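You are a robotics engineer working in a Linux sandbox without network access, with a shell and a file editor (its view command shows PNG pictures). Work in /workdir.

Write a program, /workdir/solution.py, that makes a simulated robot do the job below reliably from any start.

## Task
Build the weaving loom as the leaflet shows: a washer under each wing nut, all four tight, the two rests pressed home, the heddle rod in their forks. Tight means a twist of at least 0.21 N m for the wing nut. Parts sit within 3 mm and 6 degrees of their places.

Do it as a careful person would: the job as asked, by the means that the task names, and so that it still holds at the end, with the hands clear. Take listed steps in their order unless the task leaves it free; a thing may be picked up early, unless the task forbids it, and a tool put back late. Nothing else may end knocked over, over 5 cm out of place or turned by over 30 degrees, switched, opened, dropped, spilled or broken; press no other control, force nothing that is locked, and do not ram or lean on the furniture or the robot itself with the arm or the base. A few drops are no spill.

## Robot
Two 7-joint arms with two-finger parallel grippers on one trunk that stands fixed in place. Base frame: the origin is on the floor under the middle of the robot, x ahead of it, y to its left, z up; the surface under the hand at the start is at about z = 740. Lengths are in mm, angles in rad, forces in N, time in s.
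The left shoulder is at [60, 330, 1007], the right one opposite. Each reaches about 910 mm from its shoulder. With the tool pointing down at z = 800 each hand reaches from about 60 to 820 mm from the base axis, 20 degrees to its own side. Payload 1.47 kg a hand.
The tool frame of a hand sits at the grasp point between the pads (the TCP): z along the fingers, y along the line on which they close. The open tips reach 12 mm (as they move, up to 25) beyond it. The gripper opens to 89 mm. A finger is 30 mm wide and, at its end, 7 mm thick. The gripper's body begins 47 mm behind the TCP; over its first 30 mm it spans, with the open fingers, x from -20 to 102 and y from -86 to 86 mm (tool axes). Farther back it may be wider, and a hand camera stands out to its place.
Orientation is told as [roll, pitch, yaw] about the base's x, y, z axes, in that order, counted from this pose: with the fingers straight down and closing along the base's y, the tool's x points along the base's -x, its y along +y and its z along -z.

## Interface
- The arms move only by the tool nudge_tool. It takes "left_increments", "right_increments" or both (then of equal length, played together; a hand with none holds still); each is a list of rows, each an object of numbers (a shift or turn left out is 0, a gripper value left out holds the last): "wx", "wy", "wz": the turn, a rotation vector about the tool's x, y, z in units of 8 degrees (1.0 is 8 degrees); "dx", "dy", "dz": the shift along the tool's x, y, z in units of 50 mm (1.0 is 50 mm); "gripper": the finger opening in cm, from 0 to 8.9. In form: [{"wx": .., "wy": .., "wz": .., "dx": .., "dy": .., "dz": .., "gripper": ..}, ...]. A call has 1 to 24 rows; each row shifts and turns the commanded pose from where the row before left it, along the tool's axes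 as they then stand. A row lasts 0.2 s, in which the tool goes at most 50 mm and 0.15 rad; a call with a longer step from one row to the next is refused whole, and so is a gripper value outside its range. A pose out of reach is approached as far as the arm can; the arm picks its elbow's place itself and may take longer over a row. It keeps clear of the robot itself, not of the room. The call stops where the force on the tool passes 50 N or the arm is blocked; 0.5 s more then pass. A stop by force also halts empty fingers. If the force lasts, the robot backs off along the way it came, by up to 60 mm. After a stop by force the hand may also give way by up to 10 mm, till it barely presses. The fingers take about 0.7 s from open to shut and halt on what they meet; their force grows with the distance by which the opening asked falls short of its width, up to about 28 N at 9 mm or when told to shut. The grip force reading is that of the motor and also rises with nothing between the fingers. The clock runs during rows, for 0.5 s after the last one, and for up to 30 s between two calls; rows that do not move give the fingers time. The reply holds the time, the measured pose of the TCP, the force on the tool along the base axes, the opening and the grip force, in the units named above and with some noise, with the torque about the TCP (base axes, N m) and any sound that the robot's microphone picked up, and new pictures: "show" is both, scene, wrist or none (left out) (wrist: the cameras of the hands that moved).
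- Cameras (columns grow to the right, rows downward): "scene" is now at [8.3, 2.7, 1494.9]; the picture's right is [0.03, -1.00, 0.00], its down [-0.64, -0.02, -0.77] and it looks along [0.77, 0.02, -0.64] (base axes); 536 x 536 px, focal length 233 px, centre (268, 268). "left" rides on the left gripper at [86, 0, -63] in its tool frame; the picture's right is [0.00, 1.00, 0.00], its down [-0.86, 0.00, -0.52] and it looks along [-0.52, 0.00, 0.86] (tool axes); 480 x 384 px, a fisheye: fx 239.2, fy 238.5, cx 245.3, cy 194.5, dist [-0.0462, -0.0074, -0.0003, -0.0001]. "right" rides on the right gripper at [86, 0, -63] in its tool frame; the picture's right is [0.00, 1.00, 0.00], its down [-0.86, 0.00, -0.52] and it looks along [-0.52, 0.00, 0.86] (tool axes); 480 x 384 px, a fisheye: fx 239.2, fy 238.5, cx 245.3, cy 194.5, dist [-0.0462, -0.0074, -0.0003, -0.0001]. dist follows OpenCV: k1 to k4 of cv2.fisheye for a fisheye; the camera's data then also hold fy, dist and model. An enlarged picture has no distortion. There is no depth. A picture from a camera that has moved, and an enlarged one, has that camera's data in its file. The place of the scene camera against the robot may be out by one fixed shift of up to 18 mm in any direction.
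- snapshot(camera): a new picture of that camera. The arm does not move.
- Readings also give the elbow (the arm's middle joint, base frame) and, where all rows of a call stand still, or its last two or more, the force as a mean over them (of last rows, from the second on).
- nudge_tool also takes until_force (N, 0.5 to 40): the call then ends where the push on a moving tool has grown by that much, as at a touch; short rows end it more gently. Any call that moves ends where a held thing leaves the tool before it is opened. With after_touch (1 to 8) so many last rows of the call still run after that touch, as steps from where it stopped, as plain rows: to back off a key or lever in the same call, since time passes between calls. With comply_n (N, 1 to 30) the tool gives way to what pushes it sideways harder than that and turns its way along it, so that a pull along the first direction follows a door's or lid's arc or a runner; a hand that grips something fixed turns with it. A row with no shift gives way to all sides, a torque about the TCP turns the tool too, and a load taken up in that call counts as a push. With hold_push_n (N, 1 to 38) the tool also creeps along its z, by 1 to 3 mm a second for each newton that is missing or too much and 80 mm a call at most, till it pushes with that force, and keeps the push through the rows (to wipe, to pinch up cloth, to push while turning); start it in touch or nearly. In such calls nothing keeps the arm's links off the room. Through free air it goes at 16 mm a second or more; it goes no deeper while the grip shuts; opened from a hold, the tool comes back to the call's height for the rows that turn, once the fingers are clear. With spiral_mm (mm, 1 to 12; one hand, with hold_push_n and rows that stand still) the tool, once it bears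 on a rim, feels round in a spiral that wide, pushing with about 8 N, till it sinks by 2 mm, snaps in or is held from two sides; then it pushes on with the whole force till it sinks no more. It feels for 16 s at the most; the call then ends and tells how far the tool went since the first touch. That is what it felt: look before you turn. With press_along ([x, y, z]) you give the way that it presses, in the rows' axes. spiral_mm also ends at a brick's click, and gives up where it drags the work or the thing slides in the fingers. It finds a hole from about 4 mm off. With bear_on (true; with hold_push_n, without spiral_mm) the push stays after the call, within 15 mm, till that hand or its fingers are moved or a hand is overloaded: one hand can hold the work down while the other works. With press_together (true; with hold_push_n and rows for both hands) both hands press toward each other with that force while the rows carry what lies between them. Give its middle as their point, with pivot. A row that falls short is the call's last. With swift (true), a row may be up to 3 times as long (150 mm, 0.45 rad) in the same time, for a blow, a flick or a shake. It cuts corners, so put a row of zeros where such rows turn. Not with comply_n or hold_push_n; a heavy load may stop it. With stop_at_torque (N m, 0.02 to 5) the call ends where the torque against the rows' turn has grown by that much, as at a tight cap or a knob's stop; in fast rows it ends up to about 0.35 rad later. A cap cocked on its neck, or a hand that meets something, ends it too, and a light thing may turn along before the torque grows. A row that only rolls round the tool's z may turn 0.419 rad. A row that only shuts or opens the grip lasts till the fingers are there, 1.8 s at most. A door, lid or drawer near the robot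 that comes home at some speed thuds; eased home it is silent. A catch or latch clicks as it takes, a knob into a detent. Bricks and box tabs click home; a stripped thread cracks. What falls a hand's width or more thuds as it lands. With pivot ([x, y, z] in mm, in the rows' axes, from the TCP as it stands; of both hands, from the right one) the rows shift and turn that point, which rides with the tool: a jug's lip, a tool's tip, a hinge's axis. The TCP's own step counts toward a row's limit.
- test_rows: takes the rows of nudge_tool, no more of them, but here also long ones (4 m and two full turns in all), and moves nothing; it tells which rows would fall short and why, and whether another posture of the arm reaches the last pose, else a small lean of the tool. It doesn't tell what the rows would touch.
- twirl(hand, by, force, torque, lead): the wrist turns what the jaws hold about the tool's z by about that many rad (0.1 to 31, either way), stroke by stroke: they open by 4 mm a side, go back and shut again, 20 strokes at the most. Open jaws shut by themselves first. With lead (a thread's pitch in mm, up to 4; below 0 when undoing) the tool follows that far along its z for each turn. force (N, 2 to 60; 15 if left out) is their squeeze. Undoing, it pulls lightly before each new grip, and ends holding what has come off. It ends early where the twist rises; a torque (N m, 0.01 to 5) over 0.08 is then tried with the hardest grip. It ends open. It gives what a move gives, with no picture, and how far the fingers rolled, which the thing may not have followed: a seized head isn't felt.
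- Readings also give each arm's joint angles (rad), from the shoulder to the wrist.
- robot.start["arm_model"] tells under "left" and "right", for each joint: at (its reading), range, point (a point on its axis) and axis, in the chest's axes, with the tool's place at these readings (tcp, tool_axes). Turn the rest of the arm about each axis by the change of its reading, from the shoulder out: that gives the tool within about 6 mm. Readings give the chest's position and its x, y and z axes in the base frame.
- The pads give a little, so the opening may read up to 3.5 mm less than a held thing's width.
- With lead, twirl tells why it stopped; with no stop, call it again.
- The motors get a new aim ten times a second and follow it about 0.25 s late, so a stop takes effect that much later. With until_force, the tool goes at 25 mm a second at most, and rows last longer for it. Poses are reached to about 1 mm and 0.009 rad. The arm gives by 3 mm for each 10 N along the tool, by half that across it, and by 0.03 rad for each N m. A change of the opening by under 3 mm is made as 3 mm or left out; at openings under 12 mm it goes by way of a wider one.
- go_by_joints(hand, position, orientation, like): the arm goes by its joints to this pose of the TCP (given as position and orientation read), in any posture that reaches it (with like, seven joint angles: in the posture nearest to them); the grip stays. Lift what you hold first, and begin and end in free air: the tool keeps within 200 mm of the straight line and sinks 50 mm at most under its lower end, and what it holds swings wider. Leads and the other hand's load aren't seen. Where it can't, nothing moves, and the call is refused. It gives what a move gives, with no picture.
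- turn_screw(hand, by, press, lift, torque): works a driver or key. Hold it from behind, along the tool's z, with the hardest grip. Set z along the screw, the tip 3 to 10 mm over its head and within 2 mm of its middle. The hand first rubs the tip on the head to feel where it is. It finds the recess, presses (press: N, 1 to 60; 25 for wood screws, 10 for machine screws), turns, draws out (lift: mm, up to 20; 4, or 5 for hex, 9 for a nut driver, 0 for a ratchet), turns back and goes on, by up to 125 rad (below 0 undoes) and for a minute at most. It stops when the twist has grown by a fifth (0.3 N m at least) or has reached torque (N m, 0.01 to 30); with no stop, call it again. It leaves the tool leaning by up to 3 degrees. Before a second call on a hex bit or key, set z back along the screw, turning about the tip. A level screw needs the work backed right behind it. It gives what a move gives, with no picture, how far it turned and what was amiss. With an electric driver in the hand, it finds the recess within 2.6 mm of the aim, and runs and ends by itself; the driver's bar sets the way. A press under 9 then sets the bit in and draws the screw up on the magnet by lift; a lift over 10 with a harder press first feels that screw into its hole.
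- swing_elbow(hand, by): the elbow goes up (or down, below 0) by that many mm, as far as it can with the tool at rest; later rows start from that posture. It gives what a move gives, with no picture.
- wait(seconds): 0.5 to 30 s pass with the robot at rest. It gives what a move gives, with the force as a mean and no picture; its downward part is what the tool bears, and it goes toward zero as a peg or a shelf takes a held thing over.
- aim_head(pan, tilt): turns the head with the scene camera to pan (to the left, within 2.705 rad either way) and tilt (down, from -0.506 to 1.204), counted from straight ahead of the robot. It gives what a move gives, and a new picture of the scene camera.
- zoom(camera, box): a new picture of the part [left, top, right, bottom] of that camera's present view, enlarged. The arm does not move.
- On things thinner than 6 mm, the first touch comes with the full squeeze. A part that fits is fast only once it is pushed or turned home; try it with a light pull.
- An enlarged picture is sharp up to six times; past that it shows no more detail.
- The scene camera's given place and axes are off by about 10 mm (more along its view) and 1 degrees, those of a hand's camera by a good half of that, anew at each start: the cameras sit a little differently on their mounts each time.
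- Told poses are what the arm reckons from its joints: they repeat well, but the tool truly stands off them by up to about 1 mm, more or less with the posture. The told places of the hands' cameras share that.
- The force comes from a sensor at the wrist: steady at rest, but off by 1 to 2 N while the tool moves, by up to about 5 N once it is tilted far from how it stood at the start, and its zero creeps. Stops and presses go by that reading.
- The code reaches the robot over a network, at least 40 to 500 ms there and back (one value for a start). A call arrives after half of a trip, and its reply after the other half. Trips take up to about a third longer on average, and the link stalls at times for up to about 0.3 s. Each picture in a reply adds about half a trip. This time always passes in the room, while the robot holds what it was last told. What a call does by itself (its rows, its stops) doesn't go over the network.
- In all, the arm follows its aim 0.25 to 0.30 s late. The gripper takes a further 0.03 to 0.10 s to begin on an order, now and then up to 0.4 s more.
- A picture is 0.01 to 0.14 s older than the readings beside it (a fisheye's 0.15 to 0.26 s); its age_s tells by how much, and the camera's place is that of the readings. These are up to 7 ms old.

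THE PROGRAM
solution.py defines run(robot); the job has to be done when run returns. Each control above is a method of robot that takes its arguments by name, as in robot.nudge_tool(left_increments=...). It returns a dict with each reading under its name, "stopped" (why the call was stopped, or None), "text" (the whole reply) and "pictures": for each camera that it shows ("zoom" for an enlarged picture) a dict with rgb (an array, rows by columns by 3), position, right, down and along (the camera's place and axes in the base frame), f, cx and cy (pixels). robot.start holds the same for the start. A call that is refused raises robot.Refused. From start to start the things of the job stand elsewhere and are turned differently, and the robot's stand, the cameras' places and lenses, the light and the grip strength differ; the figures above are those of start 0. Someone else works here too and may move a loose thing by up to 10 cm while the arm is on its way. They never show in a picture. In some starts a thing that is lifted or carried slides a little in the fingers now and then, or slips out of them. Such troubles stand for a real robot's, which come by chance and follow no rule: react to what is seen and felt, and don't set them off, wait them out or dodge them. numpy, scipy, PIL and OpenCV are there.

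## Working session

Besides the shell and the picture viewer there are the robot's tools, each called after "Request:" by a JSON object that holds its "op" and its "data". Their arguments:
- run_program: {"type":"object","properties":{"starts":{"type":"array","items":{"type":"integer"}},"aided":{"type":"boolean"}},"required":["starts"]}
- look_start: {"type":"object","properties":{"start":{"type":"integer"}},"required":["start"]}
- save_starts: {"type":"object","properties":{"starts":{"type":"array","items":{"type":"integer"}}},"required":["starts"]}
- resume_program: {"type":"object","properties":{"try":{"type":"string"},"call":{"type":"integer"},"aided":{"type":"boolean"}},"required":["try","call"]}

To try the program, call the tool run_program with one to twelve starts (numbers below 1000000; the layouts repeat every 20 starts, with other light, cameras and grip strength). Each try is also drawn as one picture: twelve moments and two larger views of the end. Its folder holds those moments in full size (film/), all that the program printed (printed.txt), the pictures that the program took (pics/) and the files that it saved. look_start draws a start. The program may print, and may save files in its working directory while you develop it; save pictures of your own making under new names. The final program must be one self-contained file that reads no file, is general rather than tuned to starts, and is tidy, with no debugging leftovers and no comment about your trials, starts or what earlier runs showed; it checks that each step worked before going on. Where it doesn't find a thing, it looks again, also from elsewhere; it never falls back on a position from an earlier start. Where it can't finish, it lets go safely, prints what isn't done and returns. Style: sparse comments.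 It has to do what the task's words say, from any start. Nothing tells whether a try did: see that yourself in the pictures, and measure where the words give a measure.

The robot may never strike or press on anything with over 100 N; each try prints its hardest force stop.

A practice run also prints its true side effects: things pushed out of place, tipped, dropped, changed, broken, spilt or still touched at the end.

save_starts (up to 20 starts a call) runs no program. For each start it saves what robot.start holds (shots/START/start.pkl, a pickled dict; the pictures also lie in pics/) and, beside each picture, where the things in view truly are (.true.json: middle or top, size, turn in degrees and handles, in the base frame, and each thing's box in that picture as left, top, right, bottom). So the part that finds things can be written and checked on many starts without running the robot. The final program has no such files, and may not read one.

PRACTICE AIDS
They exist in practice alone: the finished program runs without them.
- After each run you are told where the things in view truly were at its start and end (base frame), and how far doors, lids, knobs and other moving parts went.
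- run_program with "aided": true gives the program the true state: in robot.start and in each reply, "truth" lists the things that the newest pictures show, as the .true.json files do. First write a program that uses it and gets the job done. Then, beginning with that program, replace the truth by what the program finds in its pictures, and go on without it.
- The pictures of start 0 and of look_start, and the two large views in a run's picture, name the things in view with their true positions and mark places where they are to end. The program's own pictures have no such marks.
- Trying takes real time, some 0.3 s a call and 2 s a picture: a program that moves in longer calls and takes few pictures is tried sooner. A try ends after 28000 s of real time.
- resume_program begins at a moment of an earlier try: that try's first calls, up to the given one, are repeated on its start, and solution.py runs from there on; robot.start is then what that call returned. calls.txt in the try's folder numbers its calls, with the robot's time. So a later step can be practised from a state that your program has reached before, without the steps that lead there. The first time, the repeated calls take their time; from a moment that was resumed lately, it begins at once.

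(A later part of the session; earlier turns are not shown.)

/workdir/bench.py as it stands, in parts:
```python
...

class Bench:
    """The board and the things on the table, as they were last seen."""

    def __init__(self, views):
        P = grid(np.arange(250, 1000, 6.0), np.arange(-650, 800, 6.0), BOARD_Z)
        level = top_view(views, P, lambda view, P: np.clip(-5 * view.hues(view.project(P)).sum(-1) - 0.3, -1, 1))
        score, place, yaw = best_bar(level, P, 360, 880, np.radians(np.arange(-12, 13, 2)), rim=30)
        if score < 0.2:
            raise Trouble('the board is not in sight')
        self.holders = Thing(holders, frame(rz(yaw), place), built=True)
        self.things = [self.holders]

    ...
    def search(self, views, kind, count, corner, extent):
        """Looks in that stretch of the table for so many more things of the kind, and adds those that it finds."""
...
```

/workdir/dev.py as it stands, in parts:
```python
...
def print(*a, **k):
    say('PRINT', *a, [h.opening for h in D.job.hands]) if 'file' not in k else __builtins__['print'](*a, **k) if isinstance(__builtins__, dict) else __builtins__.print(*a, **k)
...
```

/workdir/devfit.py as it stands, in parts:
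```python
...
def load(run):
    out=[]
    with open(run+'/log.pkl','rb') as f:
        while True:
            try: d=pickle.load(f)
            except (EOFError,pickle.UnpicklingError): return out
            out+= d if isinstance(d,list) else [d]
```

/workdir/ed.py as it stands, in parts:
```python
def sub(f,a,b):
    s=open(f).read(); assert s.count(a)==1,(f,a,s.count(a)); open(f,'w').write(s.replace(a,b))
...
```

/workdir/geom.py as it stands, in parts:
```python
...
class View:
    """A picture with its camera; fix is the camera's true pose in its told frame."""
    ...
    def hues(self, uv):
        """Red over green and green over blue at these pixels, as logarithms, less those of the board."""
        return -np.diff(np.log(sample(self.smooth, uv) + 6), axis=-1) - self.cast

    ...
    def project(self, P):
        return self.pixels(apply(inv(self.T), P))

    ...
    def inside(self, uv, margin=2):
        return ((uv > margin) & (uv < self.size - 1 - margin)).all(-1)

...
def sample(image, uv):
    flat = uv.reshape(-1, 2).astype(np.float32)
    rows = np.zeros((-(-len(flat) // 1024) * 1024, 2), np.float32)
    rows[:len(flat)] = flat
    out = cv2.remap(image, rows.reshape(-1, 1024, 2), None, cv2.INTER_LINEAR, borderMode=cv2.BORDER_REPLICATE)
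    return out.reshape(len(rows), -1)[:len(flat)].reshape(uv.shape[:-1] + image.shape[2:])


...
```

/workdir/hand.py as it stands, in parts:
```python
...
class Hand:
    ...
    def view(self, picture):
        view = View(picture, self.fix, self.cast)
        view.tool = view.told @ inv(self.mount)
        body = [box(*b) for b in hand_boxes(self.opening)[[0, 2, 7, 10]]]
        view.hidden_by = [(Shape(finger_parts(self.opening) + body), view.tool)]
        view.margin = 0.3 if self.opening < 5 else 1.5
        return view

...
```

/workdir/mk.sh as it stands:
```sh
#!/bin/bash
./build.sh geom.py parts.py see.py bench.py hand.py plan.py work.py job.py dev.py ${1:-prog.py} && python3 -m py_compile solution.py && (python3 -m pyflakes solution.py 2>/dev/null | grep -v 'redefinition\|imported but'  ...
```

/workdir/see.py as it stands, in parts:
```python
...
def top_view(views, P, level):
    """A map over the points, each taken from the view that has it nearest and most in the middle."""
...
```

View /workdir/tmp/v.png

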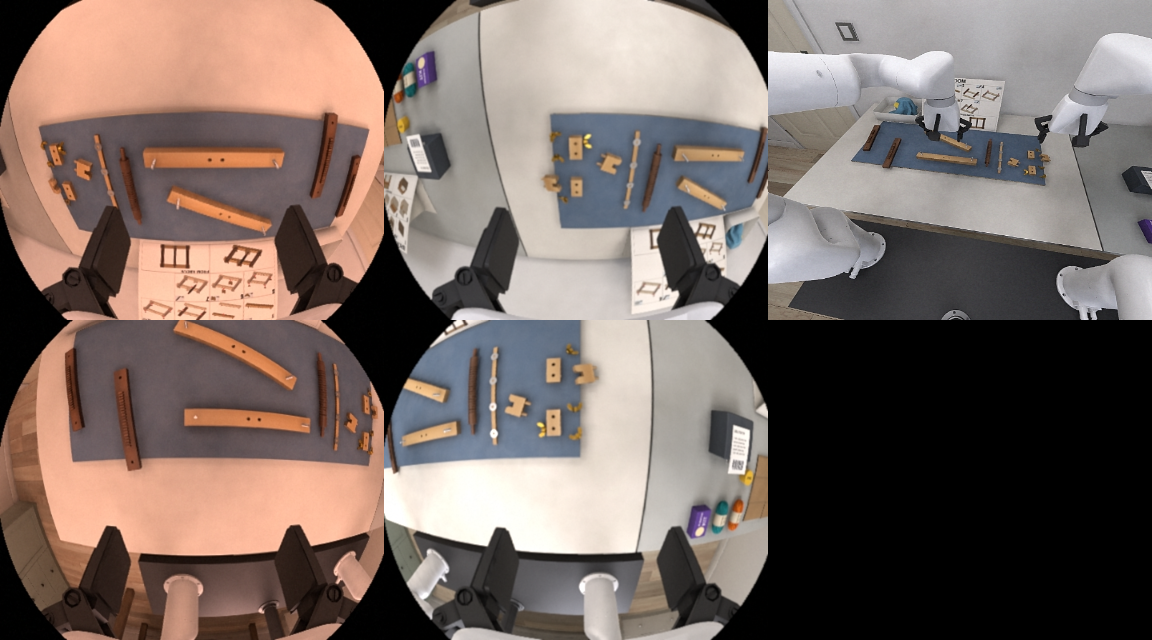

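```bash
cd /workdir; mkdir -p old26; cp *.py old26/; cat ed.py; python3 - <<'E'
from ed import *
sub('bench.py', """        level = top_view(views, P, lambda view, P: np.clip(-5 * view.hues(view.project(P)).sum(-1) - 0.3, -1, 1))
""", """        level = top_view(views, P, lambda view, Q: bluer_than_table(view, Q, P))
""")
sub('bench.py', """class Bench:
""", """def bluer_than_table(view, P, table):
    uv = view.project(table)
    warmth = view.hues(uv)[view.inside(uv) & (sample(view.smooth, uv).mean(-1) > 40)].sum(-1)
    return np.clip((np.percentile(warmth, 65) - 0.18 - view.hues(view.project(P)).sum(-1)) / 0.1, -1, 1)


class Bench:
""")
E
cat > t_board.py <<'E'
from bench import *
import bench as B, glob, json, re
seen={}
for d in sorted(glob.glob('runs/*_start*'))+sorted(glob.glob('shots/*')):
    n=int(re.search(r'(\d+)$',d).group(1))
    if n in seen or not glob.glob(d+'/pics/000_left.png'): continue
    views=[]
    for c in ('scene','left','right'):
        j=json.load(open(f'{d}/pics/000_{c}.json')); j['rgb']=cv2.imread(f'{d}/pics/000_{c}.png')[...,::-1].copy(); views.append(View(j))
    f=B.best_bar; out=[]
    B.best_bar=lambda *a,**k: out.append(f(*a,**k)) or out[-1]
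    try: Bench(views)
    except Trouble: pass
    B.best_bar=f
    seen[n]=out[0]
for m in range(20):
    r=[(n,s) for n,s in seen.items() if n%20==m]
    print(m,' '.join(f'{n}:{s[0]:.2f}({s[1][0]:.0f},{s[1][1]:.0f},{np.degrees(s[2]):.0f})' for n,s in r))
E
python3 t_board.py
```

```text
def sub(f,a,b):
    s=open(f).read(); assert s.count(a)==1,(f,a,s.count(a)); open(f,'w').write(s.replace(a,b))
def between(f,a,b,new):
    s=open(f).read(); i=s.index(a); j=s.index(b,i) if b else len(s); open(f,'w').write(s[:i]+new+s[j:])
0 0:0.60(688,118,0) 100:0.59(676,124,0) 120:0.46(676,118,0) 140:0.59(688,124,0) 160:0.43(682,106,0) 200:0.59(688,118,0) 220:0.56(688,118,0) 20:0.58(682,118,0) 40:0.54(682,112,0)
1 1:0.37(640,166,0) 101:0.57(634,178,0) 121:0.60(646,178,0) 161:0.55(634,166,0) 201:0.57(640,166,0) 21:0.57(640,172,0)
2 2:0.51(634,160,2) 102:0.53(646,172,-2) 122:0.62(640,172,0) 142:0.59(640,166,0) 202:0.58(634,154,0) 222:0.58(634,178,0)
3 3:0.42(682,154,0) 103:0.44(676,172,0) 123:0.47(688,178,0) 143:0.45(682,166,0) 203:0.47(688,172,0) 223:0.59(688,172,0)
4 4:0.52(634,166,2) 104:0.60(640,166,0) 144:0.59(646,178,-2) 164:0.55(640,172,0) 204:0.51(634,172,0) 224:0.58(640,184,0)
5 5:0.59(688,118,0) 105:0.46(676,130,0) 125:0.60(688,106,0) 205:0.51(682,58,0)
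6 106:0.60(646,70,0) 146:0.57(634,52,0) 186:0.62(634,64,0) 206:0.56(646,76,0) 226:0.52(640,70,0) 6:0.56(634,64,0)
7 107:0.64(640,166,0) 127:0.57(646,172,0) 147:0.54(628,160,0) 167:0.62(640,178,0) 207:0.62(640,166,0) 227:0.58(634,154,-2) 1007:0.65(640,172,0) 7:0.63(640,172,0)
8 108:0.57(628,28,0) 128:0.58(634,16,0) 148:0.57(634,16,2) 168:0.62(634,4,0) 208:0.60(634,22,0) 228:0.59(640,4,0) 8:0.62(640,22,0)
9 109:0.54(694,88,0) 129:0.53(694,70,2) 209:0.56(682,58,0) 9:0.57(694,76,0)
10 10:0.51(694,178,-2) 110:0.41(676,154,0) 130:0.48(682,160,0) 210:0.45(688,184,0)
11 111:0.57(688,70,0) 131:0.57(682,64,2) 151:0.57(694,76,-2) 211:0.57(682,64,0) 231:0.58(694,76,0) 11:0.55(694,70,0)
12 112:0.65(640,64,0) 132:0.62(640,64,0) 232:0.57(628,52,0) 12:0.58(640,76,0)
13 13:0.56(634,172,0) 153:0.59(634,172,0)
14 154:0.62(634,-20,0) 14:0.56(640,-32,0)
15 135:0.63(634,172,0) 235:0.64(646,166,0) 15:0.58(634,172,0)
16 16:0.59(640,16,0)
17 137:0.58(640,76,0) 157:0.60(646,70,0) 237:0.61(634,58,0) 17:0.62(646,76,0)
18 18:0.55(676,124,0) 158:0.61(688,124,0) 238:0.49(694,106,0)
19 159:0.45(682,76,0) 19:0.55(688,76,0)
```

```bash
cd /workdir; cat > t_board2.py <<'E'
from bench import *
import bench as B, glob, json, re, sys
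ims=[]
for d in sys.argv[1:]:
    views=[]
    for c in ('scene','left','right'):
        j=json.load(open(f'{d}/pics/000_{c}.json')); j['rgb']=cv2.imread(f'{d}/pics/000_{c}.png')[...,::-1].copy(); views.append(View(j))
    f=B.best_bar; out=[]
    B.best_bar=lambda *a,**k: out.append((a[0],f(*a,**k))) or out[-1][1]
    Bench(views); B.best_bar=f
    m=np.uint8((out[0][0][::-1,::-1]+1)*127)
    ims.append(np.hstack([cv2.cvtColor(cv2.resize(m,(480,250)),cv2.COLOR_GRAY2BGR)]+[cv2.resize(v.rgb[...,::-1],(300,250)) for v in views]))
cv2.imwrite('tmp/v.png',np.vstack(ims))
E
python3 t_board2.py runs/025_start205 runs/*_start1 runs/*_start110 2>&1 | tail -3; ls -d runs/*_start1 runs/*_start110; grep stock runs/025_start205/dev.log | head -1
```

```text
    j=json.load(open(f'{d}/pics/000_{c}.json')); j['rgb']=cv2.imread(f'{d}/pics/000_{c}.png')[...,::-1].copy(); views.append(View(j))
                ~~~~^^^^^^^^^^^^^^^^^^^^^^^^^^
FileNotFoundError: [Errno 2] No such file or directory: 'runs/015_start110/pics/000_scene.json'
runs/002_start1
runs/011_start1
runs/013_start110
runs/014_start110
runs/015_start110
runs/017_start110
runs/018_start110
runs/019_start110
runs/020_start110
  52.0 #48 stock board [689.21  51.97 749.    -0.    -0.     0.05] [-6.35 -1.93 12.8  -0.59 -0.24  0.12] [ 2.36  3.28 -4.23 -0.19  0.27 -0.18]
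```

View /workdir/tmp/v.png

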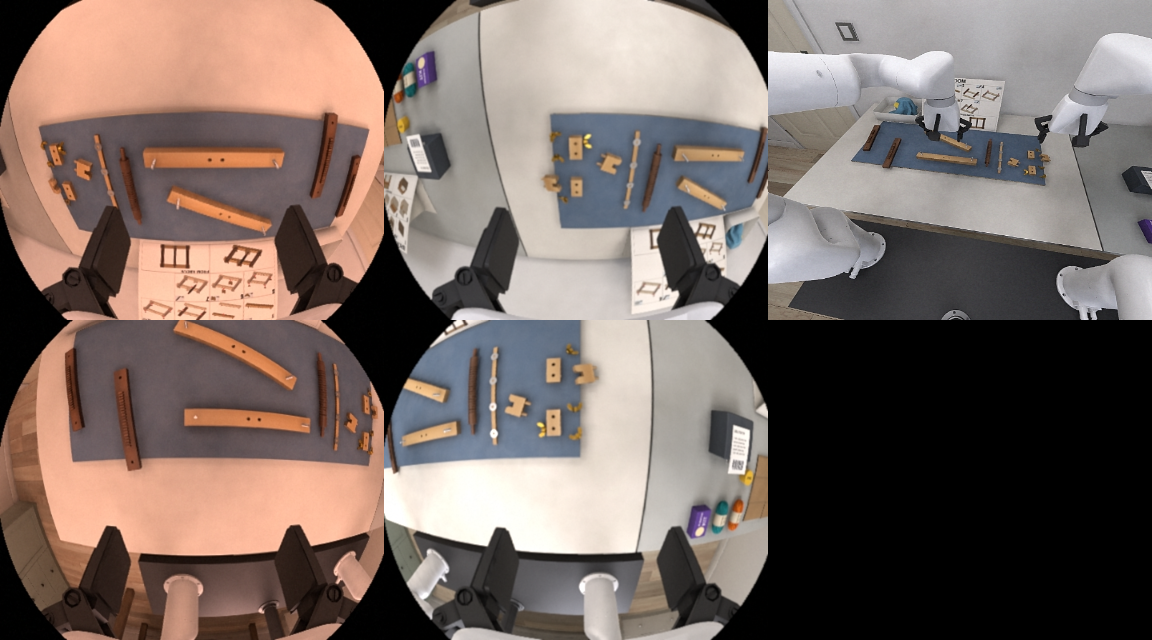

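```bash
cd /workdir; python3 t_board2.py runs/025_start205 runs/002_start1 runs/013_start110 2>&1 | tail -3; grep -h 'stock board' runs/026*/dev.log | awk '$1<70' | cut -c1-170
```

```text
  47.3 #48 stock board [690.33 119.29 749.     0.     0.    -0.25] [ 3.53  0.49 -3.44  0.42  0.05  0.92] [-1.78 -1.52 12.31  0.19 -0.37  0.43]
  44.4 #48 stock board [640.43 169.74 749.    -0.     0.    -0.04] [-2.81 -0.77 -2.52 -0.63 -0.57  0.13] [ -2.2    1.38 -12.21  -0.24  -0.46   0.64]
  46.8 #48 stock board [688.02 170.08 749.     0.     0.     0.13] [-5.59 -0.58  2.18 -0.11  0.46  0.16] [ 2.87 -3.58 -3.7  -0.06 -1.19 -0.3 ]
  61.6 #48 stock board [641.67  69.99 749.     0.     0.    -0.24] [-1.52  2.5   1.64  0.48  0.53  0.21] [-5.06  1.53  3.4   0.02 -1.83  0.49]
  44.7 #48 stock board [638.34 169.78 749.     0.     0.     0.12] [ 0.77  1.22 -2.    0.73  0.88 -1.12] [ 4.13  9.06  0.5  -0.4   1.26  0.29]
  53.6 #48 stock board [640.42  20.09 749.     0.     0.    -0.01] [ 4.07  0.13 -3.68 -0.23  1.23  0.32] [-3.13  0.34  4.18  0.48 -0.79 -0.05]
  48.5 #48 stock board [690.78  70.57 749.     0.     0.    -0.16] [-4.4  -0.87 16.54 -0.15  0.19  0.73] [-2.15  1.94  3.92  0.54 -0.43 -0.59]
  57.5 #48 stock board [639.33  69.47 749.    -0.     0.    -0.03] [ 0.83  2.94 -0.82 -1.51  1.29  0.25] [-0.    2.4  -3.29 -0.45 -0.94  0.27]
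  47.5 #48 stock board [640.03 169.13 749.     0.    -0.    -0.06] [-1.65 -5.35  1.41  0.54 -0.67  0.53] [ 0.08  2.04 14.83 -0.62  0.73 -0.73]
  53.1 #48 stock board [639.79  70.87 749.    -0.    -0.     0.06] [ 4.88  0.39 -5.21 -0.21  1.89  0.69] [ 2.87 -0.37 -1.66 -0.48  0.61 -0.47]
  62.5 #48 stock board [688.08 122.08 749.     0.     0.     0.26] [ -1.09   2.84 -20.53   1.11   0.35  -0.25] [ 2.11 -3.26  0.75  0.34 -0.38  0.35]
```

View /workdir/tmp/v.png

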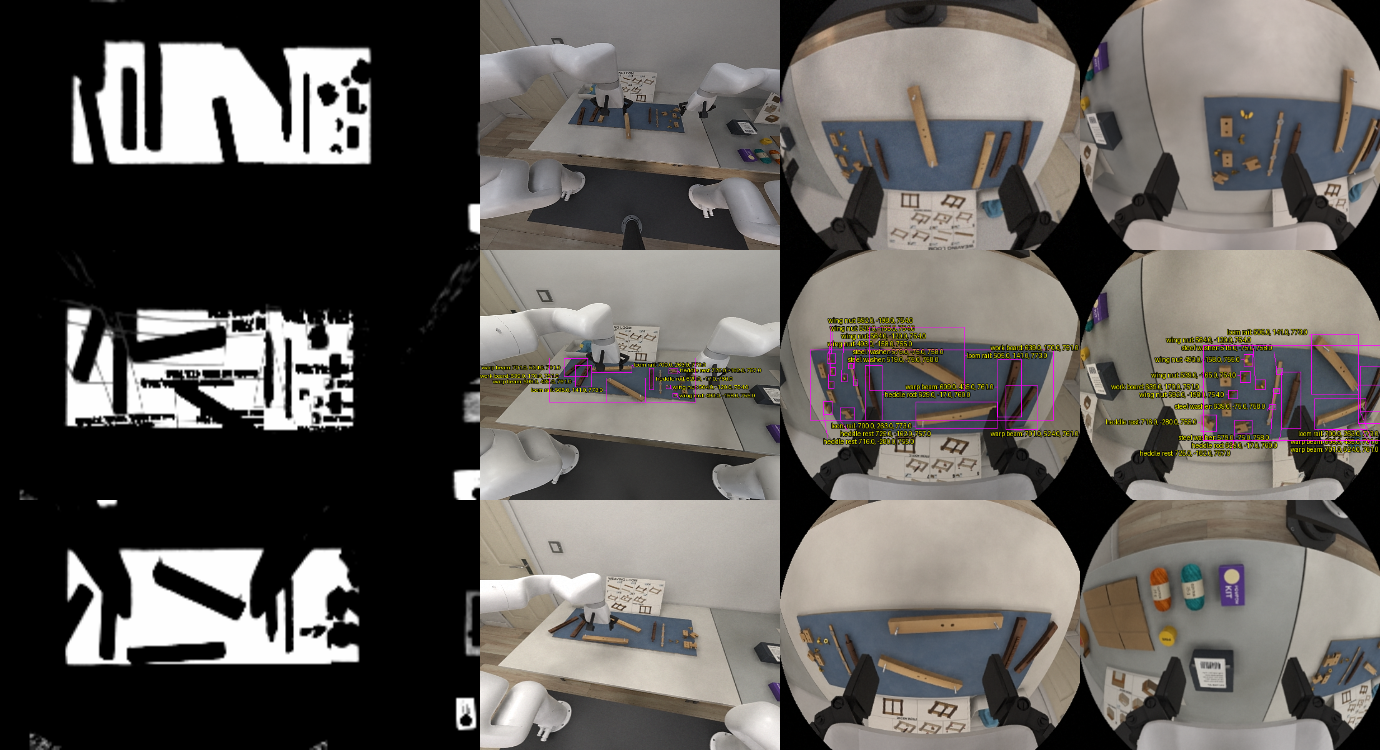

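```bash
cd /workdir; cat >> t_board2.py <<'E'
    
E
python3 - <<'E'
from bench import *
import bench as B, json
for d in ('runs/025_start205','runs/024_start205'):
  try:
    views=[]
    for c in ('scene','left','right'):
        j=json.load(open(f'{d}/pics/000_{c}.json')); j['rgb']=cv2.imread(f'{d}/pics/000_{c}.png')[...,::-1].copy(); views.append(View(j))
    f=B.best_bar; out=[]
    B.best_bar=lambda *a,**k: out.append((a,f(*a,**k))) or out[-1][1]
    Bench(views); B.best_bar=f
    lv,P=out[0][0][:2]; print(out[0][1])
    print(''.join('#' if c>0.5 else '+' if c>0.05 else '.' for c in (lv>0).mean(0)*2)); ys=P[0,:,1][(lv>0).mean(0)>0.03]; print(ys)
  except Exception as e: print(d,e)
E
ls -d runs/*205
```

```text
(np.float32(0.51499385), array([682.,  58., 749.]), np.float64(0.0))
++++++.................................................######++++#####################+++#######++++++#########################+++##############################+++++++++####+++++++#########++++..++++++####.....................................
[-650. -644. -638. -632. -626. -620. -320. -314. -308. -302. -296. -290.
 -284. -278. -272. -266. -260. -254. -248. -242. -236. -230. -224. -218.
 -212. -206. -200. -194. -188. -182. -176. -170. -164. -158. -152. -146.
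 -140. -134. -128. -122. -116. -110. -104.  -98.  -92.  -86.  -80.  -74.
  -68.  -62.  -56.  -50.  -44.  -38.  -32.  -26.  -20.  -14.   -8.   -2.
    4.   10.   16.   22.   28.   34.   40.   46.   52.   58.   64.   70.
   76.   82.   88.   94.  100.  106.  112.  118.  124.  130.  136.  142.
  148.  154.  160.  166.  172.  178.  184.  190.  196.  202.  208.  214.
  220.  226.  232.  238.  244.  250.  256.  262.  268.  274.  280.  286.
  292.  298.  304.  310.  316.  322.  328.  334.  340.  346.  352.  358.
  364.  370.  376.  382.  388.  394.  400.  406.  412.  418.  424.  430.
  436.  442.  448.  454.  460.  466.  472.  478.  484.  490.  496.  502.
  520.  526.  532.  538.  544.  550.  556.  562.  568.  574.]
runs/024_start205 [Errno 2] No such file or directory: 'runs/024_start205/pics/000_scene.json'
runs/025_start205
```

```bash
cd /workdir; python3 - <<'E'
from bench import *
import bench as B, json
d='runs/025_start205'
views=[]
for c in ('scene','left','right'):
    j=json.load(open(f'{d}/pics/000_{c}.json')); j['rgb']=cv2.imread(f'{d}/pics/000_{c}.png')[...,::-1].copy(); views.append(View(j))
f=B.best_bar; out=[]
B.best_bar=lambda *a,**k: out.append((a,f(*a,**k))) or out[-1][1]
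Bench(views)
lv,P=out[0][0][:2]
for y in range(46,150,12):
  for x in (682,):
    o=(np.abs(P[...,:2]-[x,y])-[180,440]).max(-1); print(y, lv[o<0].mean().round(3), lv[(o>3)&(o<33)].mean().round(3), end=' | ')
print(P[:,0,0][(lv>0).mean(1)>0.1][[0,-1]])
E
```

```text
46 0.332 -0.937 | 58 0.339 -0.954 | 70 0.342 -0.932 | 82 0.343 -0.887 | 94 0.348 -0.838 | 106 0.358 -0.804 | 118 0.373 -0.853 | 130 0.374 -0.858 | 142 0.365 -0.824 | [508. 862.]
```

```bash
cd /workdir; sed -i 's/np.radians(np.arange(-12, 13, 2)), rim=30)/np.radians(np.arange(-12, 13, 2)), rim=120)/' bench.py; python3 t_board.py | sed -E 's/[0-9]+:(0\.[0-9]+)/\1/g'; sed -n 315,324p hand.py
```

```text
0 0.60(688,118,0) 0.59(676,124,0) 0.46(676,118,0) 0.60(688,124,0) 0.43(682,106,0) 0.59(688,118,0) 0.57(688,118,0) 0.60(682,118,0) 0.54(682,112,0)
1 0.37(640,166,0) 0.58(634,178,0) 0.62(640,178,0) 0.55(634,166,0) 0.57(640,166,0) 0.58(640,172,0)
2 0.52(634,160,0) 0.58(640,178,0) 0.62(640,172,0) 0.59(640,166,0) 0.58(634,154,0) 0.58(634,178,0)
3 0.42(682,154,0) 0.44(676,172,0) 0.49(682,178,0) 0.45(682,166,0) 0.47(688,172,0) 0.59(688,172,0)
4 0.53(634,172,0) 0.60(640,166,0) 0.62(646,178,-2) 0.56(640,172,0) 0.51(634,172,0) 0.60(640,184,0)
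5 0.59(688,118,0) 0.46(676,130,0) 0.60(688,106,0) 0.54(682,124,0)
6 0.61(646,76,0) 0.57(634,52,0) 0.62(634,64,0) 0.59(640,76,0) 0.52(634,70,0) 0.56(634,64,0)
7 0.64(640,166,0) 0.60(646,172,0) 0.54(628,160,0) 0.62(640,178,0) 0.63(640,166,0) 0.58(634,154,-2) 0.66(640,172,0) 0.64(640,172,0)
8 0.55(628,28,0) 0.58(634,16,0) 0.57(634,16,2) 0.62(634,4,0) 0.61(634,22,0) 0.59(640,4,0) 0.62(634,22,0)
9 0.58(688,88,0) 0.54(694,70,2) 0.56(682,58,0) 0.61(688,76,0)
10 0.54(694,178,-2) 0.41(676,154,0) 0.48(682,160,0) 0.45(688,184,0)
11 0.58(688,70,0) 0.58(682,64,2) 0.59(694,76,0) 0.57(682,64,0) 0.60(688,76,0) 0.59(688,70,0)
12 0.66(634,64,0) 0.63(640,76,0) 0.56(628,52,0) 0.60(640,76,0)
13 0.56(634,172,0) 0.59(634,172,0)
14 0.63(634,-20,0) 0.56(634,-32,0)
15 0.64(634,172,0) 0.67(646,166,0) 0.58(634,172,0)
16 0.59(640,16,0)
17 0.58(640,76,0) 0.60(646,70,0) 0.61(634,58,0) 0.64(640,76,0)
18 0.55(676,124,0) 0.63(688,124,0) 0.49(688,106,0)
19 0.45(682,76,0) 0.56(682,76,0)
            to_told = inv(nudged(fix, x))
            items = [(v, shape, v.T @ to_told @ inv(self.mount)) for v, shape in self.fingers]
            for k, views in enumerate(stands):
                error = nudged(views[0].tool, x[9 + 6 * k:]) @ inv(views[0].tool)
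                seen = to_told @ inv(views[0].told) @ error @ nudged(board, np.r_[x[6:8], 0, 0, 0, x[8]])
                items += [(v, shape, v.T @ seen) for v in views for shape in (BOARD, FIXTURES)]
            return items

        x, met = fit(place, [8, 8, 8, 1, 1, 1, 8, 8, 2] + [0.5, 0.5, 0.7, 0.12, 0.12, 0.12] * len(stands), reach, rounds=7)
        return nudged(fix, x), nudged(board, np.r_[x[6:8], 0, 0, 0, x[8]]), met
```

```bash
cd /workdir; ./lf 026_start220 280 900 150 | grep -v 'study\|gauge.*washer.*met [01].[6-9]' | head -100
```

```text
285 refit v76 [-0.6 0.5 0.] 0.1 met 0.79
285 regard v78 l w 17.9 [7.6 -0. 21.5] yaw 0.0 tilt 173.2 d [-0.1 0. -0.1 0.1 0.2 -0.5] met 0.92
293 lower 0.36 miss [-0.04 0.34] F [-1.3 -0.6 2.8] w 17.9
296 STEP put_washer 1
296 (<[690. -126. 757.] left c3.7 w18+14 p29/r-0->p29 [721. 100. 792.]> True) 2.4s
303 inspect v80 l <washer [688.7 -125.2 756.2] yaw -0.1 tilt 0.0> d [-1.2 0.8 0.2 -0. -0. 0.] met 0.76
303 clasp <[689. -125. 757.] left c3.2 w18+14 p29/r0->p29 [721. 100. 792.]>
308 lower 0.13 miss [0.05 0.18] F [0.5 0.2 0.1] w 32.0
309 grip 9.1 17.9
311 regard v81 l w 17.9 [-10. -0. 20.6] yaw 0.8 tilt 151.6 d [1.3 0. 2.2 0. -0.6 -1.7] met 0.96
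316 PRINT a washer has slipped out of the hand [9.9, 88.8]
316 survey
330 refit v82 [1. -1.2 0.] -0.1 met 0.94
350 refit v100 [-1.6 0.9 0.] -0.2 met 0.88
350 gauge v100 beam 1 met 0.92 [0.3 -0.5 -0.1]
350 gauge v100 washer 0 met 1.00 [0.1 -0.3 0.2]
350 gauge v100 washer 2 met 1.00 [0.2 -0.3 0.1]
350 audit [] built 6 [[0.2, -0.1], [0.3, -0.1]]
350 STEP put_washer 1
350 (<[751. -126. 757.] right c3.4 w18+14 p7/r-0->p7 [570. -125. 757.]> False) 17.9s
386 inspect v104 r <washer [750.9 -126.4 756.] yaw -0.1 tilt 0.0> d [0. 0. 0. 0. 0. 0.] met 0.13
386 PRINT a washer is not where it was [88.3, 31.5]
390 survey
407 refit v105 [1.2 -1.4 0.] 0.1 met 0.80
427 refit v123 [-0.9 1.8 0.] -0.1 met 0.97
427 gauge v123 beam 1 met 1.00 [0.4 -0.5 -0.2]
427 gauge v123 washer 0 met 1.00 [-0. -0.4 0.2]
427 gauge v123 washer 2 met 1.00 [0.2 -0.3 0.2]
427 audit [] built 6 [[-0.2, -0.2], [0.0, -0.2]]
427 STEP put_washer 1
427 (<[750. -126. 757.] right c3.4 w18+14 p7/r-0->p7 [570. -125. 757.]> False) 20.0s
465 inspect v127 r <washer [749.5 -125.7 756.6] yaw -0.1 tilt 0.0> d [-0.6 0.4 0.6 -0. 0. 0.] met 0.75
465 clasp <[749. -126. 757.] right c0.8 w18+14 p0/r0->p0 [570. -125. 757.]>
471 lower -0.34 miss [-0.05 -0.04] F [0.1 0.1 -0.5] w 32.0
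473 grip 9.1 17.9
475 regard v128 r w 17.9 [6.9 0. 20.8] yaw -0.6 tilt 179.6 d [0.2 -0. 1.1 -0.1 -0.2 0.9] met 0.92
475 put <[750. -126. 803.] right c0.8 w18+14 p0/r0->p0 [570. -125. 757.]>
480 regard v129 r w 17.9 [7. 0. 20.8] yaw -0.3 tilt 179.6 d [0. 0. -0. 0.1 -0.3 -0.5] met 0.83
484 lower 0.50 miss [-0.1 0.19] F [-0.1 0.3 0.4] w 17.9
487 inspect v130 r <washer [569.2 -125.7 757.2] yaw 0.1 tilt 0.0> d [-0.5 -0.5 -0.4 0. 0.3 0.] met 0.73
487 (<[569. -126. 758.] left c0.8 w18+14 p0/r0->p0 [719. 100. 792.]> True) 1.0s
498 inspect v131 l <washer [569.4 -125. 757.3] yaw 0.1 tilt 0.0> d [0.2 0.7 0.2 -0. 0. -0.] met 0.77
498 clasp <[569. -125. 758.] left c0.3 w18+14 p0/r0->p0 [719. 100. 792.]>
507 lower -0.12 miss [-0.12 -0.01] F [0.7 -0.4 -0.2] w 32.4
508 grip 9.1 17.9
510 regard v132 l w 17.9 [0.7 -0. 21.8] yaw -0.7 tilt 179.5 d [0.6 0. 0.7 -0.6 -0.3 1.3] met 0.89
518 refit v133 [0.4 -0.9 0.] 0.2 met 0.86
518 regard v135 l w 17.9 [0.6 -0. 21.8] yaw -0.1 tilt 179.5 d [-0.1 0. -0. -0. 0.2 -1.] met 0.89
526 lower -0.35 miss [-0.58 -0.36] F [0.7 -0.9 -0.7] w 17.9
529 STEP put_washer 3
529 (None True) 6.5s
529 make_room ..
572 v137 met 0.74 <wing nut [684.3 -234.7 758.] yaw -54.2 tilt 116.1>
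581 v139 met 0.68 <wing nut [747.7 -234.3 756.2] yaw 128.0 tilt 98.5>
590 v141 met 0.80 <wing nut [739.1 -185.8 757.9] yaw 5.5 tilt 115.9>
600 v143 met 0.50 <wing nut [627.6 -324.6 755.4] yaw 175.3 tilt 145.7>
600 put_aside <wing nut [627.6 -324.6 755.4] yaw 175.3 tilt 145.7>
600 (<[627. -330. 748.] right c2.2 w32+9 p0/r-0->p30 [450. 14. 749.]> True) 0.0s
609 inspect v145 r <wing nut [628.3 -323. 754.1] yaw 173.6 tilt 144.6> d [-0.5 2.1 0.2 2. 1.7 2.4] met 0.55
609 clasp <[628. -328. 747.] right c1.7 w32+9 p-0/r-0->p29 [450. 14. 749.]>
619 lower -0.91 miss [0.59 -0.11] F [0.1 0.6 0.6] w 40.7
620 grip 22.8 32.0
622 regard v146 r w 32.0 [-18.8 0.3 10.] yaw 88.9 tilt 33.0 d [0.3 -1.5 -0.7 -4.4 -2. -1.5] met 0.96
622 put <[627. -329. 792.] right c1.7 w32+9 p-0/r-0->p29 [450. 14. 749.]>
629 regard v147 r w 32.0 [-18.7 0.1 10.] yaw 86.2 tilt 34.4 d [-0.2 -0.1 0.1 2.4 0.8 -6.2] met 0.97
633 lower 1.83 miss [0.04 0.69] F [0.9 0. 0.9] w 32.0
636 inspect v148 r <wing nut [447.6 13.9 748.1] yaw -42.7 tilt 100.3> d [-1.1 4.2 -0.4 28.2 7.2 -18.7] met 0.70
636 (<[629. -323. 761.] right c0.8 w18+14 p0/r-0->p0 [536. 100. 792.]> True) 0.7s
642 inspect v149 r <washer [629.3 -322.8 760.5] yaw -0.1 tilt 0.0> d [0. 0. 0. 0. 0. 0.] met 0.03
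642 PRINT a washer is not where it was [32.0, 32.4]
645 survey
663 refit v150 [0.6 -0.5 0.] -0.1 met 0.96
681 refit v168 [-0.7 1. 0.] -0.0 met 0.95
681 gauge v168 washer 0 met 1.00 [-0.1 -0.4 0.2]
681 gauge v168 washer 2 met 1.00 [0.2 -0.2 0.2]
681 gauge v168 washer 1 met 1.00 [-0.1 -0.5 0.2]
681 audit [] built 7 [[0.0, 0.5], [-0.3, 0.5]]
681 STEP put_washer 3
681 (None True) 4.3s
681 make_room ..
708 v172 met 0.77 <wing nut [684.3 -234.9 757.9] yaw -54.3 tilt 116.0>
716 v174 met 0.58 <wing nut [447.3 13.6 747.1] yaw -44.2 tilt 98.3>
726 v176 met 0.65 <wing nut [747.6 -234.3 756.2] yaw 128.1 tilt 98.5>
736 v178 met 0.76 <wing nut [739.1 -185.6 757.9] yaw 5.8 tilt 115.9>
744 v180 met 0.65 <rest [798.6 -128.2 757.9] yaw 154.8 tilt 91.4>
753 v182 met 0.75 <rest [755.3 -297.4 757.4] yaw -129.6 tilt 90.6>
753 push <washer [667.8 70.5 749.] yaw -0.1 tilt 0.0> left [689.8 65.5 775.2] [663.8 65.5 775.2]
769 lower -0.17 miss [0.23 -0.32] F [0.4 -0.8 -0.5] w 0.0
774 (None True) 4.5s
774 make_room ..
774 push <washer [647.5 70.1 749.] yaw -0.1 tilt 0.0> left [669.5 65.1 775.2] [643.5 65.1 775.2]
792 lower 0.53 miss [0.13 0.1] F [0.9 -0.5 -0.1] w 0.0
797 (None True) 4.3s
797 make_room ..
797 push <washer [626.9 70. 749.] yaw -0.1 tilt 0.0> left [648.9 65. 775.2] [622.9 65. 775.2]
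813 lower 0.43 miss [-0.25 -0.52] F [0.6 -0.5 0.9] w 0.0
818 (None True) 4.7s
818 make_room ..
818 push <washer [606.1 69.8 749.] yaw -0.1 tilt 0.0> left [628.1 64.8 775.2] [602.1 64.8 775.2]
835 lower 0.03 miss [0.01 -0.56] F [0.6 -0.9 -1.3] w 0.0
```

```bash
cd /workdir; ./lf 026_start231 430 720 150 | grep -v 'study\|gauge.*washer.*met [01].[6-9]' | head -60; grep -h 'slipped' runs/02[1346]*/dev.log | awk '{print $4,$5}' | sort | uniq -c
```

```text
439 refit v110 [-2.3 -0.8 0.] -0.2 met 0.83
439 regard v112 r w 17.8 [11. -0. 21.7] yaw -0.1 tilt 179.7 d [-0. 0. 0.9 -0. -0. -0.5] met 0.94
446 lower -0.42 miss [0.66 0.07] F [-0.4 -0.1 -0.3] w 17.8
449 gauge v113 washer 1 met 0.41 [0.2 -0.3 0.1]
449 STEP put_washer 3
449 (<[751. -174. 757.] right c0.9 w18+14 p0/r-0->p0 [499. 87. 790.]> True) 0.9s
456 inspect v114 r <washer [750. -173.8 756.9] yaw -0.1 tilt 0.0> d [-1.3 0.6 0.9 0. 0. 0.] met 0.88
456 clasp <[750. -174. 758.] right c0.6 w18+14 p0/r-0->p0 [499. 87. 790.]>
463 lower 0.19 miss [-0.22 0.11] F [-0.6 0.1 -0.5] w 31.4
464 grip 9.1 18.1
466 regard v115 r w 17.8 [-0.4 0. 19.8] yaw 0.4 tilt 179.0 d [-0.4 -0. 2.4 -0.4 0.5 -0.3] met 0.99
475 refit v116 [1.7 -1. 0.] 0.1 met 0.79
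475 regard v118 r w 17.8 [-0.4 0. 18.5] yaw 0.7 tilt 177.2 d [-0.1 -0. 1.3 -3.5 0. -0.5] met 0.98
480 lower 6.37 miss [0.27 0.02] F [-0.7 -0.1 -0.5] w 17.8
485 lower 3.77 miss [-0.13 0.62] F [-0.7 0. -0.1] w 17.8
490 lower 3.17 miss [0.47 0.02] F [-1.1 -0.2 1.2] w 17.8
497 refit v119 [-0.2 1.3 0.] -0.3 met 0.83
497 regard v121 r w 17.8 [-0.3 0.1 18.1] yaw 0.4 tilt 175.4 d [0.1 -0.1 0.4 -1.8 3.4 0.7] met 0.98
505 lower 6.86 miss [0.43 -0.08] F [-0.8 0. -0.2] w 17.8
510 lower 4.36 miss [0.43 0.02] F [-0.6 0. 0.] w 17.8
514 lower 4.26 miss [0.33 -0.38] F [-1.1 -1. 1.8] w 17.8
522 refit v122 [-0.3 0.4 0.] -0.2 met 0.85
522 regard v124 r w 17.8 [-0.4 0.1 17.9] yaw 0.3 tilt 173.7 d [-0. -0.1 0.2 -1.5 3. 0.3] met 0.98
530 lower 7.03 miss [-0.76 0.9] F [-1. 0.2 0.1] w 17.8
534 lower 5.03 miss [0.14 0.6] F [-1. 0.1 -0.1] w 17.8
539 lower 4.83 miss [-0.26 -0.2] F [-1. 0.6 0.8] w 17.8
541 PRINT a washer does not go onto its stud [24.1, 17.8]
541 put_back right
549 lower 7.34 miss [-0.6 0.2] F [-1. 0.2 0.1] w 17.8
552 survey
571 refit v125 [0.4 1.5 0.] -0.0 met 0.79
593 refit v143 [-0.9 -0. 0.] 0.1 met 0.82
593 gauge v143 washer 1 met 1.00 [0.3 -0.2 0.3]
593 gauge v143 washer 2 met 1.00 [0.2 -0.2 0.4]
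593 gauge v143 washer 0 met 0.00 None
593 audit ['<washer [718.9 276.8 784.9] yaw 0.0 tilt 0.0>'] built 6 [[2.2, 15.4], [1.4, 15.4]]
593 STEP square
593 slide_rail 0.00
606 inspect v147 l <rail [521.5 205.4 749.] yaw 79.9 tilt 0.0> d [-1.5 0.1 0.1 -0. -0.1 -0.2] met 0.90
606 clasp <[522. 205. 773.] left c0.3 w32+14 p-0/r-0->p0 [522. 207. 749.]>
612 lower -0.82 miss [0.17 -0.39] F [0.5 0.1 1.1] w 45.9
613 grip 23 31.8
613 regard v149 l w 31.8 [-0.7 -0.1 27.8] yaw 179.7 tilt 179.7 d [0.2 -0.1 -0.4 -0.4 -0.1 0.2] met 0.98
620 STEP check
633 refit v151 [1.1 0.4 0.] -0.4 met 0.69
633 gauge v151 washer 1 met 1.00 [0.3 -0.2 0.4]
633 gauge v151 washer 2 met 1.00 [0.1 -0.4 0.3]
633 audit [] built 6 [[1.8, -1.5], [1.7, -1.5]]
633 STEP put_washer 0
633 (<[750. -172. 757.] right c5.2 w18+6 p0/r-0->p0 [570. -174. 757.]> False) 20.7s
665 inspect v155 r <washer [749.4 -172.4 756.8] yaw -0.1 tilt 0.0> d [-0.6 -0.6 0.8 -0. 0. 0.] met 0.90
665 clasp <[749. -172. 758.] right c1.5 w18+6 p0/r0->p0 [570. -174. 757.]>
674 lower 0.48 miss [-0.48 0.82] F [-1.2 0.4 -0.4] w 23.7
676 grip 9.1 17.8
678 regard v156 r w 17.8 [7.1 0. 21.7] yaw 1.1 tilt 179.9 d [-0.4 -0. 0.6 0. -0.1 -1.6] met 0.91
678 put <[749. -171. 803.] right c1.5 w18+6 p0/r0->p0 [570. -174. 757.]>
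683 regard v157 r w 17.8 [7.2 0. 21.6] yaw 1.3 tilt 179.8 d [0.1 0. 0.1 0.1 -0.2 -0.4] met 0.90
687 lower 0.40 miss [0.46 -0.29] F [-1.1 0.4 -0.3] w 17.8
690 inspect v158 r <washer [571.4 -173.5 756.9] yaw -0.2 tilt 0.0> d [0.5 1.1 -0.5 0.1 0.1 0.] met 0.82
690 (<[571. -173. 758.] left c1.5 w18+14 p-0/r-0->p0 [720. 276. 791.]> True) 2.9s
      1 a beam
      5 a rail
      1 a rest
      1 a washer
     11 a wing
```

```bash
cd /workdir; ./lf 026_start237 560 1060 150 | grep -v 'study\|gauge.*washer.*met [01].[6-9]\|inspect\|clasp' | head -70
```

```text
562 v140 met 0.78 <wing nut [742. -238.7 757.9] yaw -173.5 tilt 115.9>
570 v142 met 0.74 <wing nut [548. -255.1 757.9] yaw -28.3 tilt 115.7>
579 v144 met 0.65 <wing nut [691.4 -223.4 756.2] yaw 157.6 tilt 98.7>
579 (<[552. -248. 754.] right c3.7 w32+9 p0/r0->p74 [402. 26. 745.]> True) 5.3s
599 lower -1.32 miss [0.38 0.07] F [0.6 0. 0.9] w 40.3
600 grip 22.8 31.8
601  stopped in row 2 (right hand): the force on the tool passed its limit at 50 N (the readings are from after the stop); 
602  stopped in row 1 (right hand): the force on the tool passed its limit at 50 N (the readings are from after the stop); 
602 PRINT the right hand was stopped: stopped in row 1 (right hand): the force on the tool passed its limit at 50 N (the readings are from after the s
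602 put_back right
604 lower -0.03 miss [0.2 0.3] F [-1. -0.7 7.8] w 31.8
607 survey
630 refit v147 [-0.6 -1. 0.] -0.1 met 0.79
655 refit v165 [0.2 1.5 0.] -0.1 met 0.73
655 gauge v165 washer 2 met 1.00 [0.1 0.4 0.4]
655 gauge v165 washer 1 met 1.00 [0.2 -0.5 0.3]
655 gauge v165 washer 0 met 1.00 [0.1 0.5 0.3]
655 gauge v165 washer 3 met 1.00 [0.6 0.1 0.3]
655 audit [] built 8 [[-1.1, -2.1], [0.9, -2.1]]
655 STEP start_nut 0
673 v169 met 0.71 <wing nut [547.4 -255.2 757.9] yaw -27.9 tilt 115.8>
681 v171 met 0.62 <wing nut [691.4 -223.4 756.2] yaw 157.6 tilt 98.8>
691 v173 met 0.78 <wing nut [741.9 -238.7 758.] yaw -173.3 tilt 116.1>
691 (<[551. -248. 754.] right c3.7 w32+9 p0/r0->p75 [402. 26. 745.]> True) 0.9s
710 lower -0.74 miss [-0.36 0.1] F [0.4 -0.2 1.] w 41.1
711 grip 22.8 31.8
713 regard v176 r w 31.8 [-25.1 0.1 17.] yaw 89.8 tilt 64.6 d [0. 2.3 -0.9 5.1 -0.2 1.2] met 0.77
713 put <[551. -248. 797.] right c2.8 w32+9 p-0/r-0->p77 [402. 26. 745.]>
723 PRINT a wing nut has slipped out of the hand [88.8, 22.9]
723 survey
744 refit v177 [-0.7 0.1 0.] 0.2 met 0.79
767 refit v195 [1.3 -0.5 0.] 0.0 met 0.68
767 gauge v195 washer 2 met 1.00 [-0. 1.1 0.4]
767 gauge v195 washer 1 met 1.00 [0.1 -0.5 0.3]
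767 gauge v195 washer 0 met 1.00 [0.2 0.3 0.3]
767 gauge v195 washer 3 met 1.00 [0.6 0.2 0.3]
767 audit [] built 8 [[-0.8, -2.0], [0.0, -2.0]]
767 STEP start_nut 0
782 v199 met 0.63 <wing nut [330.4 -8.4 747.1] yaw -138.2 tilt 96.8>
799 v201 met 0.71 <wing nut [738.2 -298.6 757.9] yaw 38.9 tilt 115.8>
809 v203 met 0.58 <wing nut [691.3 -223.5 756.2] yaw 157.7 tilt 98.8>
817 v205 met 0.79 <wing nut [741.8 -238.8 758.] yaw -173.3 tilt 116.1>
817 (<[336. -15. 746.] left c3.7 w32+9 p0/r-7->p65 [401. -182. 744.]> True) 7.6s
846 lower -1.05 miss [-0.02 0.53] F [0.3 0.4 0.5] w 40.3
847 grip 22.8 31.8
849 regard v208 l w 31.8 [-20.7 0.1 20.3] yaw 89.4 tilt 80.9 d [0.1 1.6 -1.7 -1.4 -2.2 9.6] met 0.84
849 put <[336. -14. 788.] left c2.3 w32+9 p-0/r-5->p66 [401. -182. 744.]>
858 regard v209 l w 31.8 [-20.6 0.2 20.2] yaw 90.3 tilt 80.8 d [0. -0.1 0.1 -0. 1.1 1.9] met 0.86
862 lower -1.39 miss [0.06 -0.06] F [0.1 0. 0.2] w 31.8
866 STEP start_nut 0
866 (<[400. -182. 749.] left c0.6 w2+14 p-0/r0->p0 [679. 220. 797.]> True) 0.0s
882 lower 0.24 miss [-0.18 0.2] F [0.4 0.2 0.2] w 16.3
883 grip 0 3.0
886 regard v212 l w 3.0 [-0.1 0.1 34.2] yaw -0.4 tilt 179.5 d [-0.4 -0.1 0.2 0.4 0.8 0.7] met 0.69
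895 refit v213 [-0.4 -0. 0.] -0.1 met 0.88
895 regard v215 l w 3.0 [0.9 0.3 33.1] yaw -0.4 tilt 179.8 d [1. -0.2 1.1 -0.2 -1.2 -0.] met 0.86
895 gauge v214 washer 0 met 0.48 [0.2 -0.3 0.1]
905 lower 6.23 miss [0.16 0.55] F [0.1 0.8 0.] w 3.0
910 lower 3.13 miss [0.06 0.35] F [0.7 0.2 0.2] w 3.0
915 lower 3.13 miss [-0.04 0.15] F [1.2 0.7 0.8] w 3.0
920 lower 0.30 miss [0.8 0.] F [0.7 0.9 -0.3] w 3.0
920 caught True [-0.3 0.] [-0.2 0.01]
923 P=4 T=0.12 [679.3 217.1 826.5] w 3.0 F [-1.4 -0.9 4.3] M 0.04 J7 -1.19
929 grip 0 11.8
929 PRINT the wings of a nut are not between the fingers [11.8, 88.4]
932 survey
948 refit v216 [0.5 -0.9 0.] -0.2 met 0.93
970 refit v234 [0.1 0.2 0.] 0.2 met 0.72
970 gauge v234 washer 2 met 1.00 [0. 0.4 0.4]
970 gauge v234 washer 1 met 1.00 [-0.4 0.4 0.3]
```

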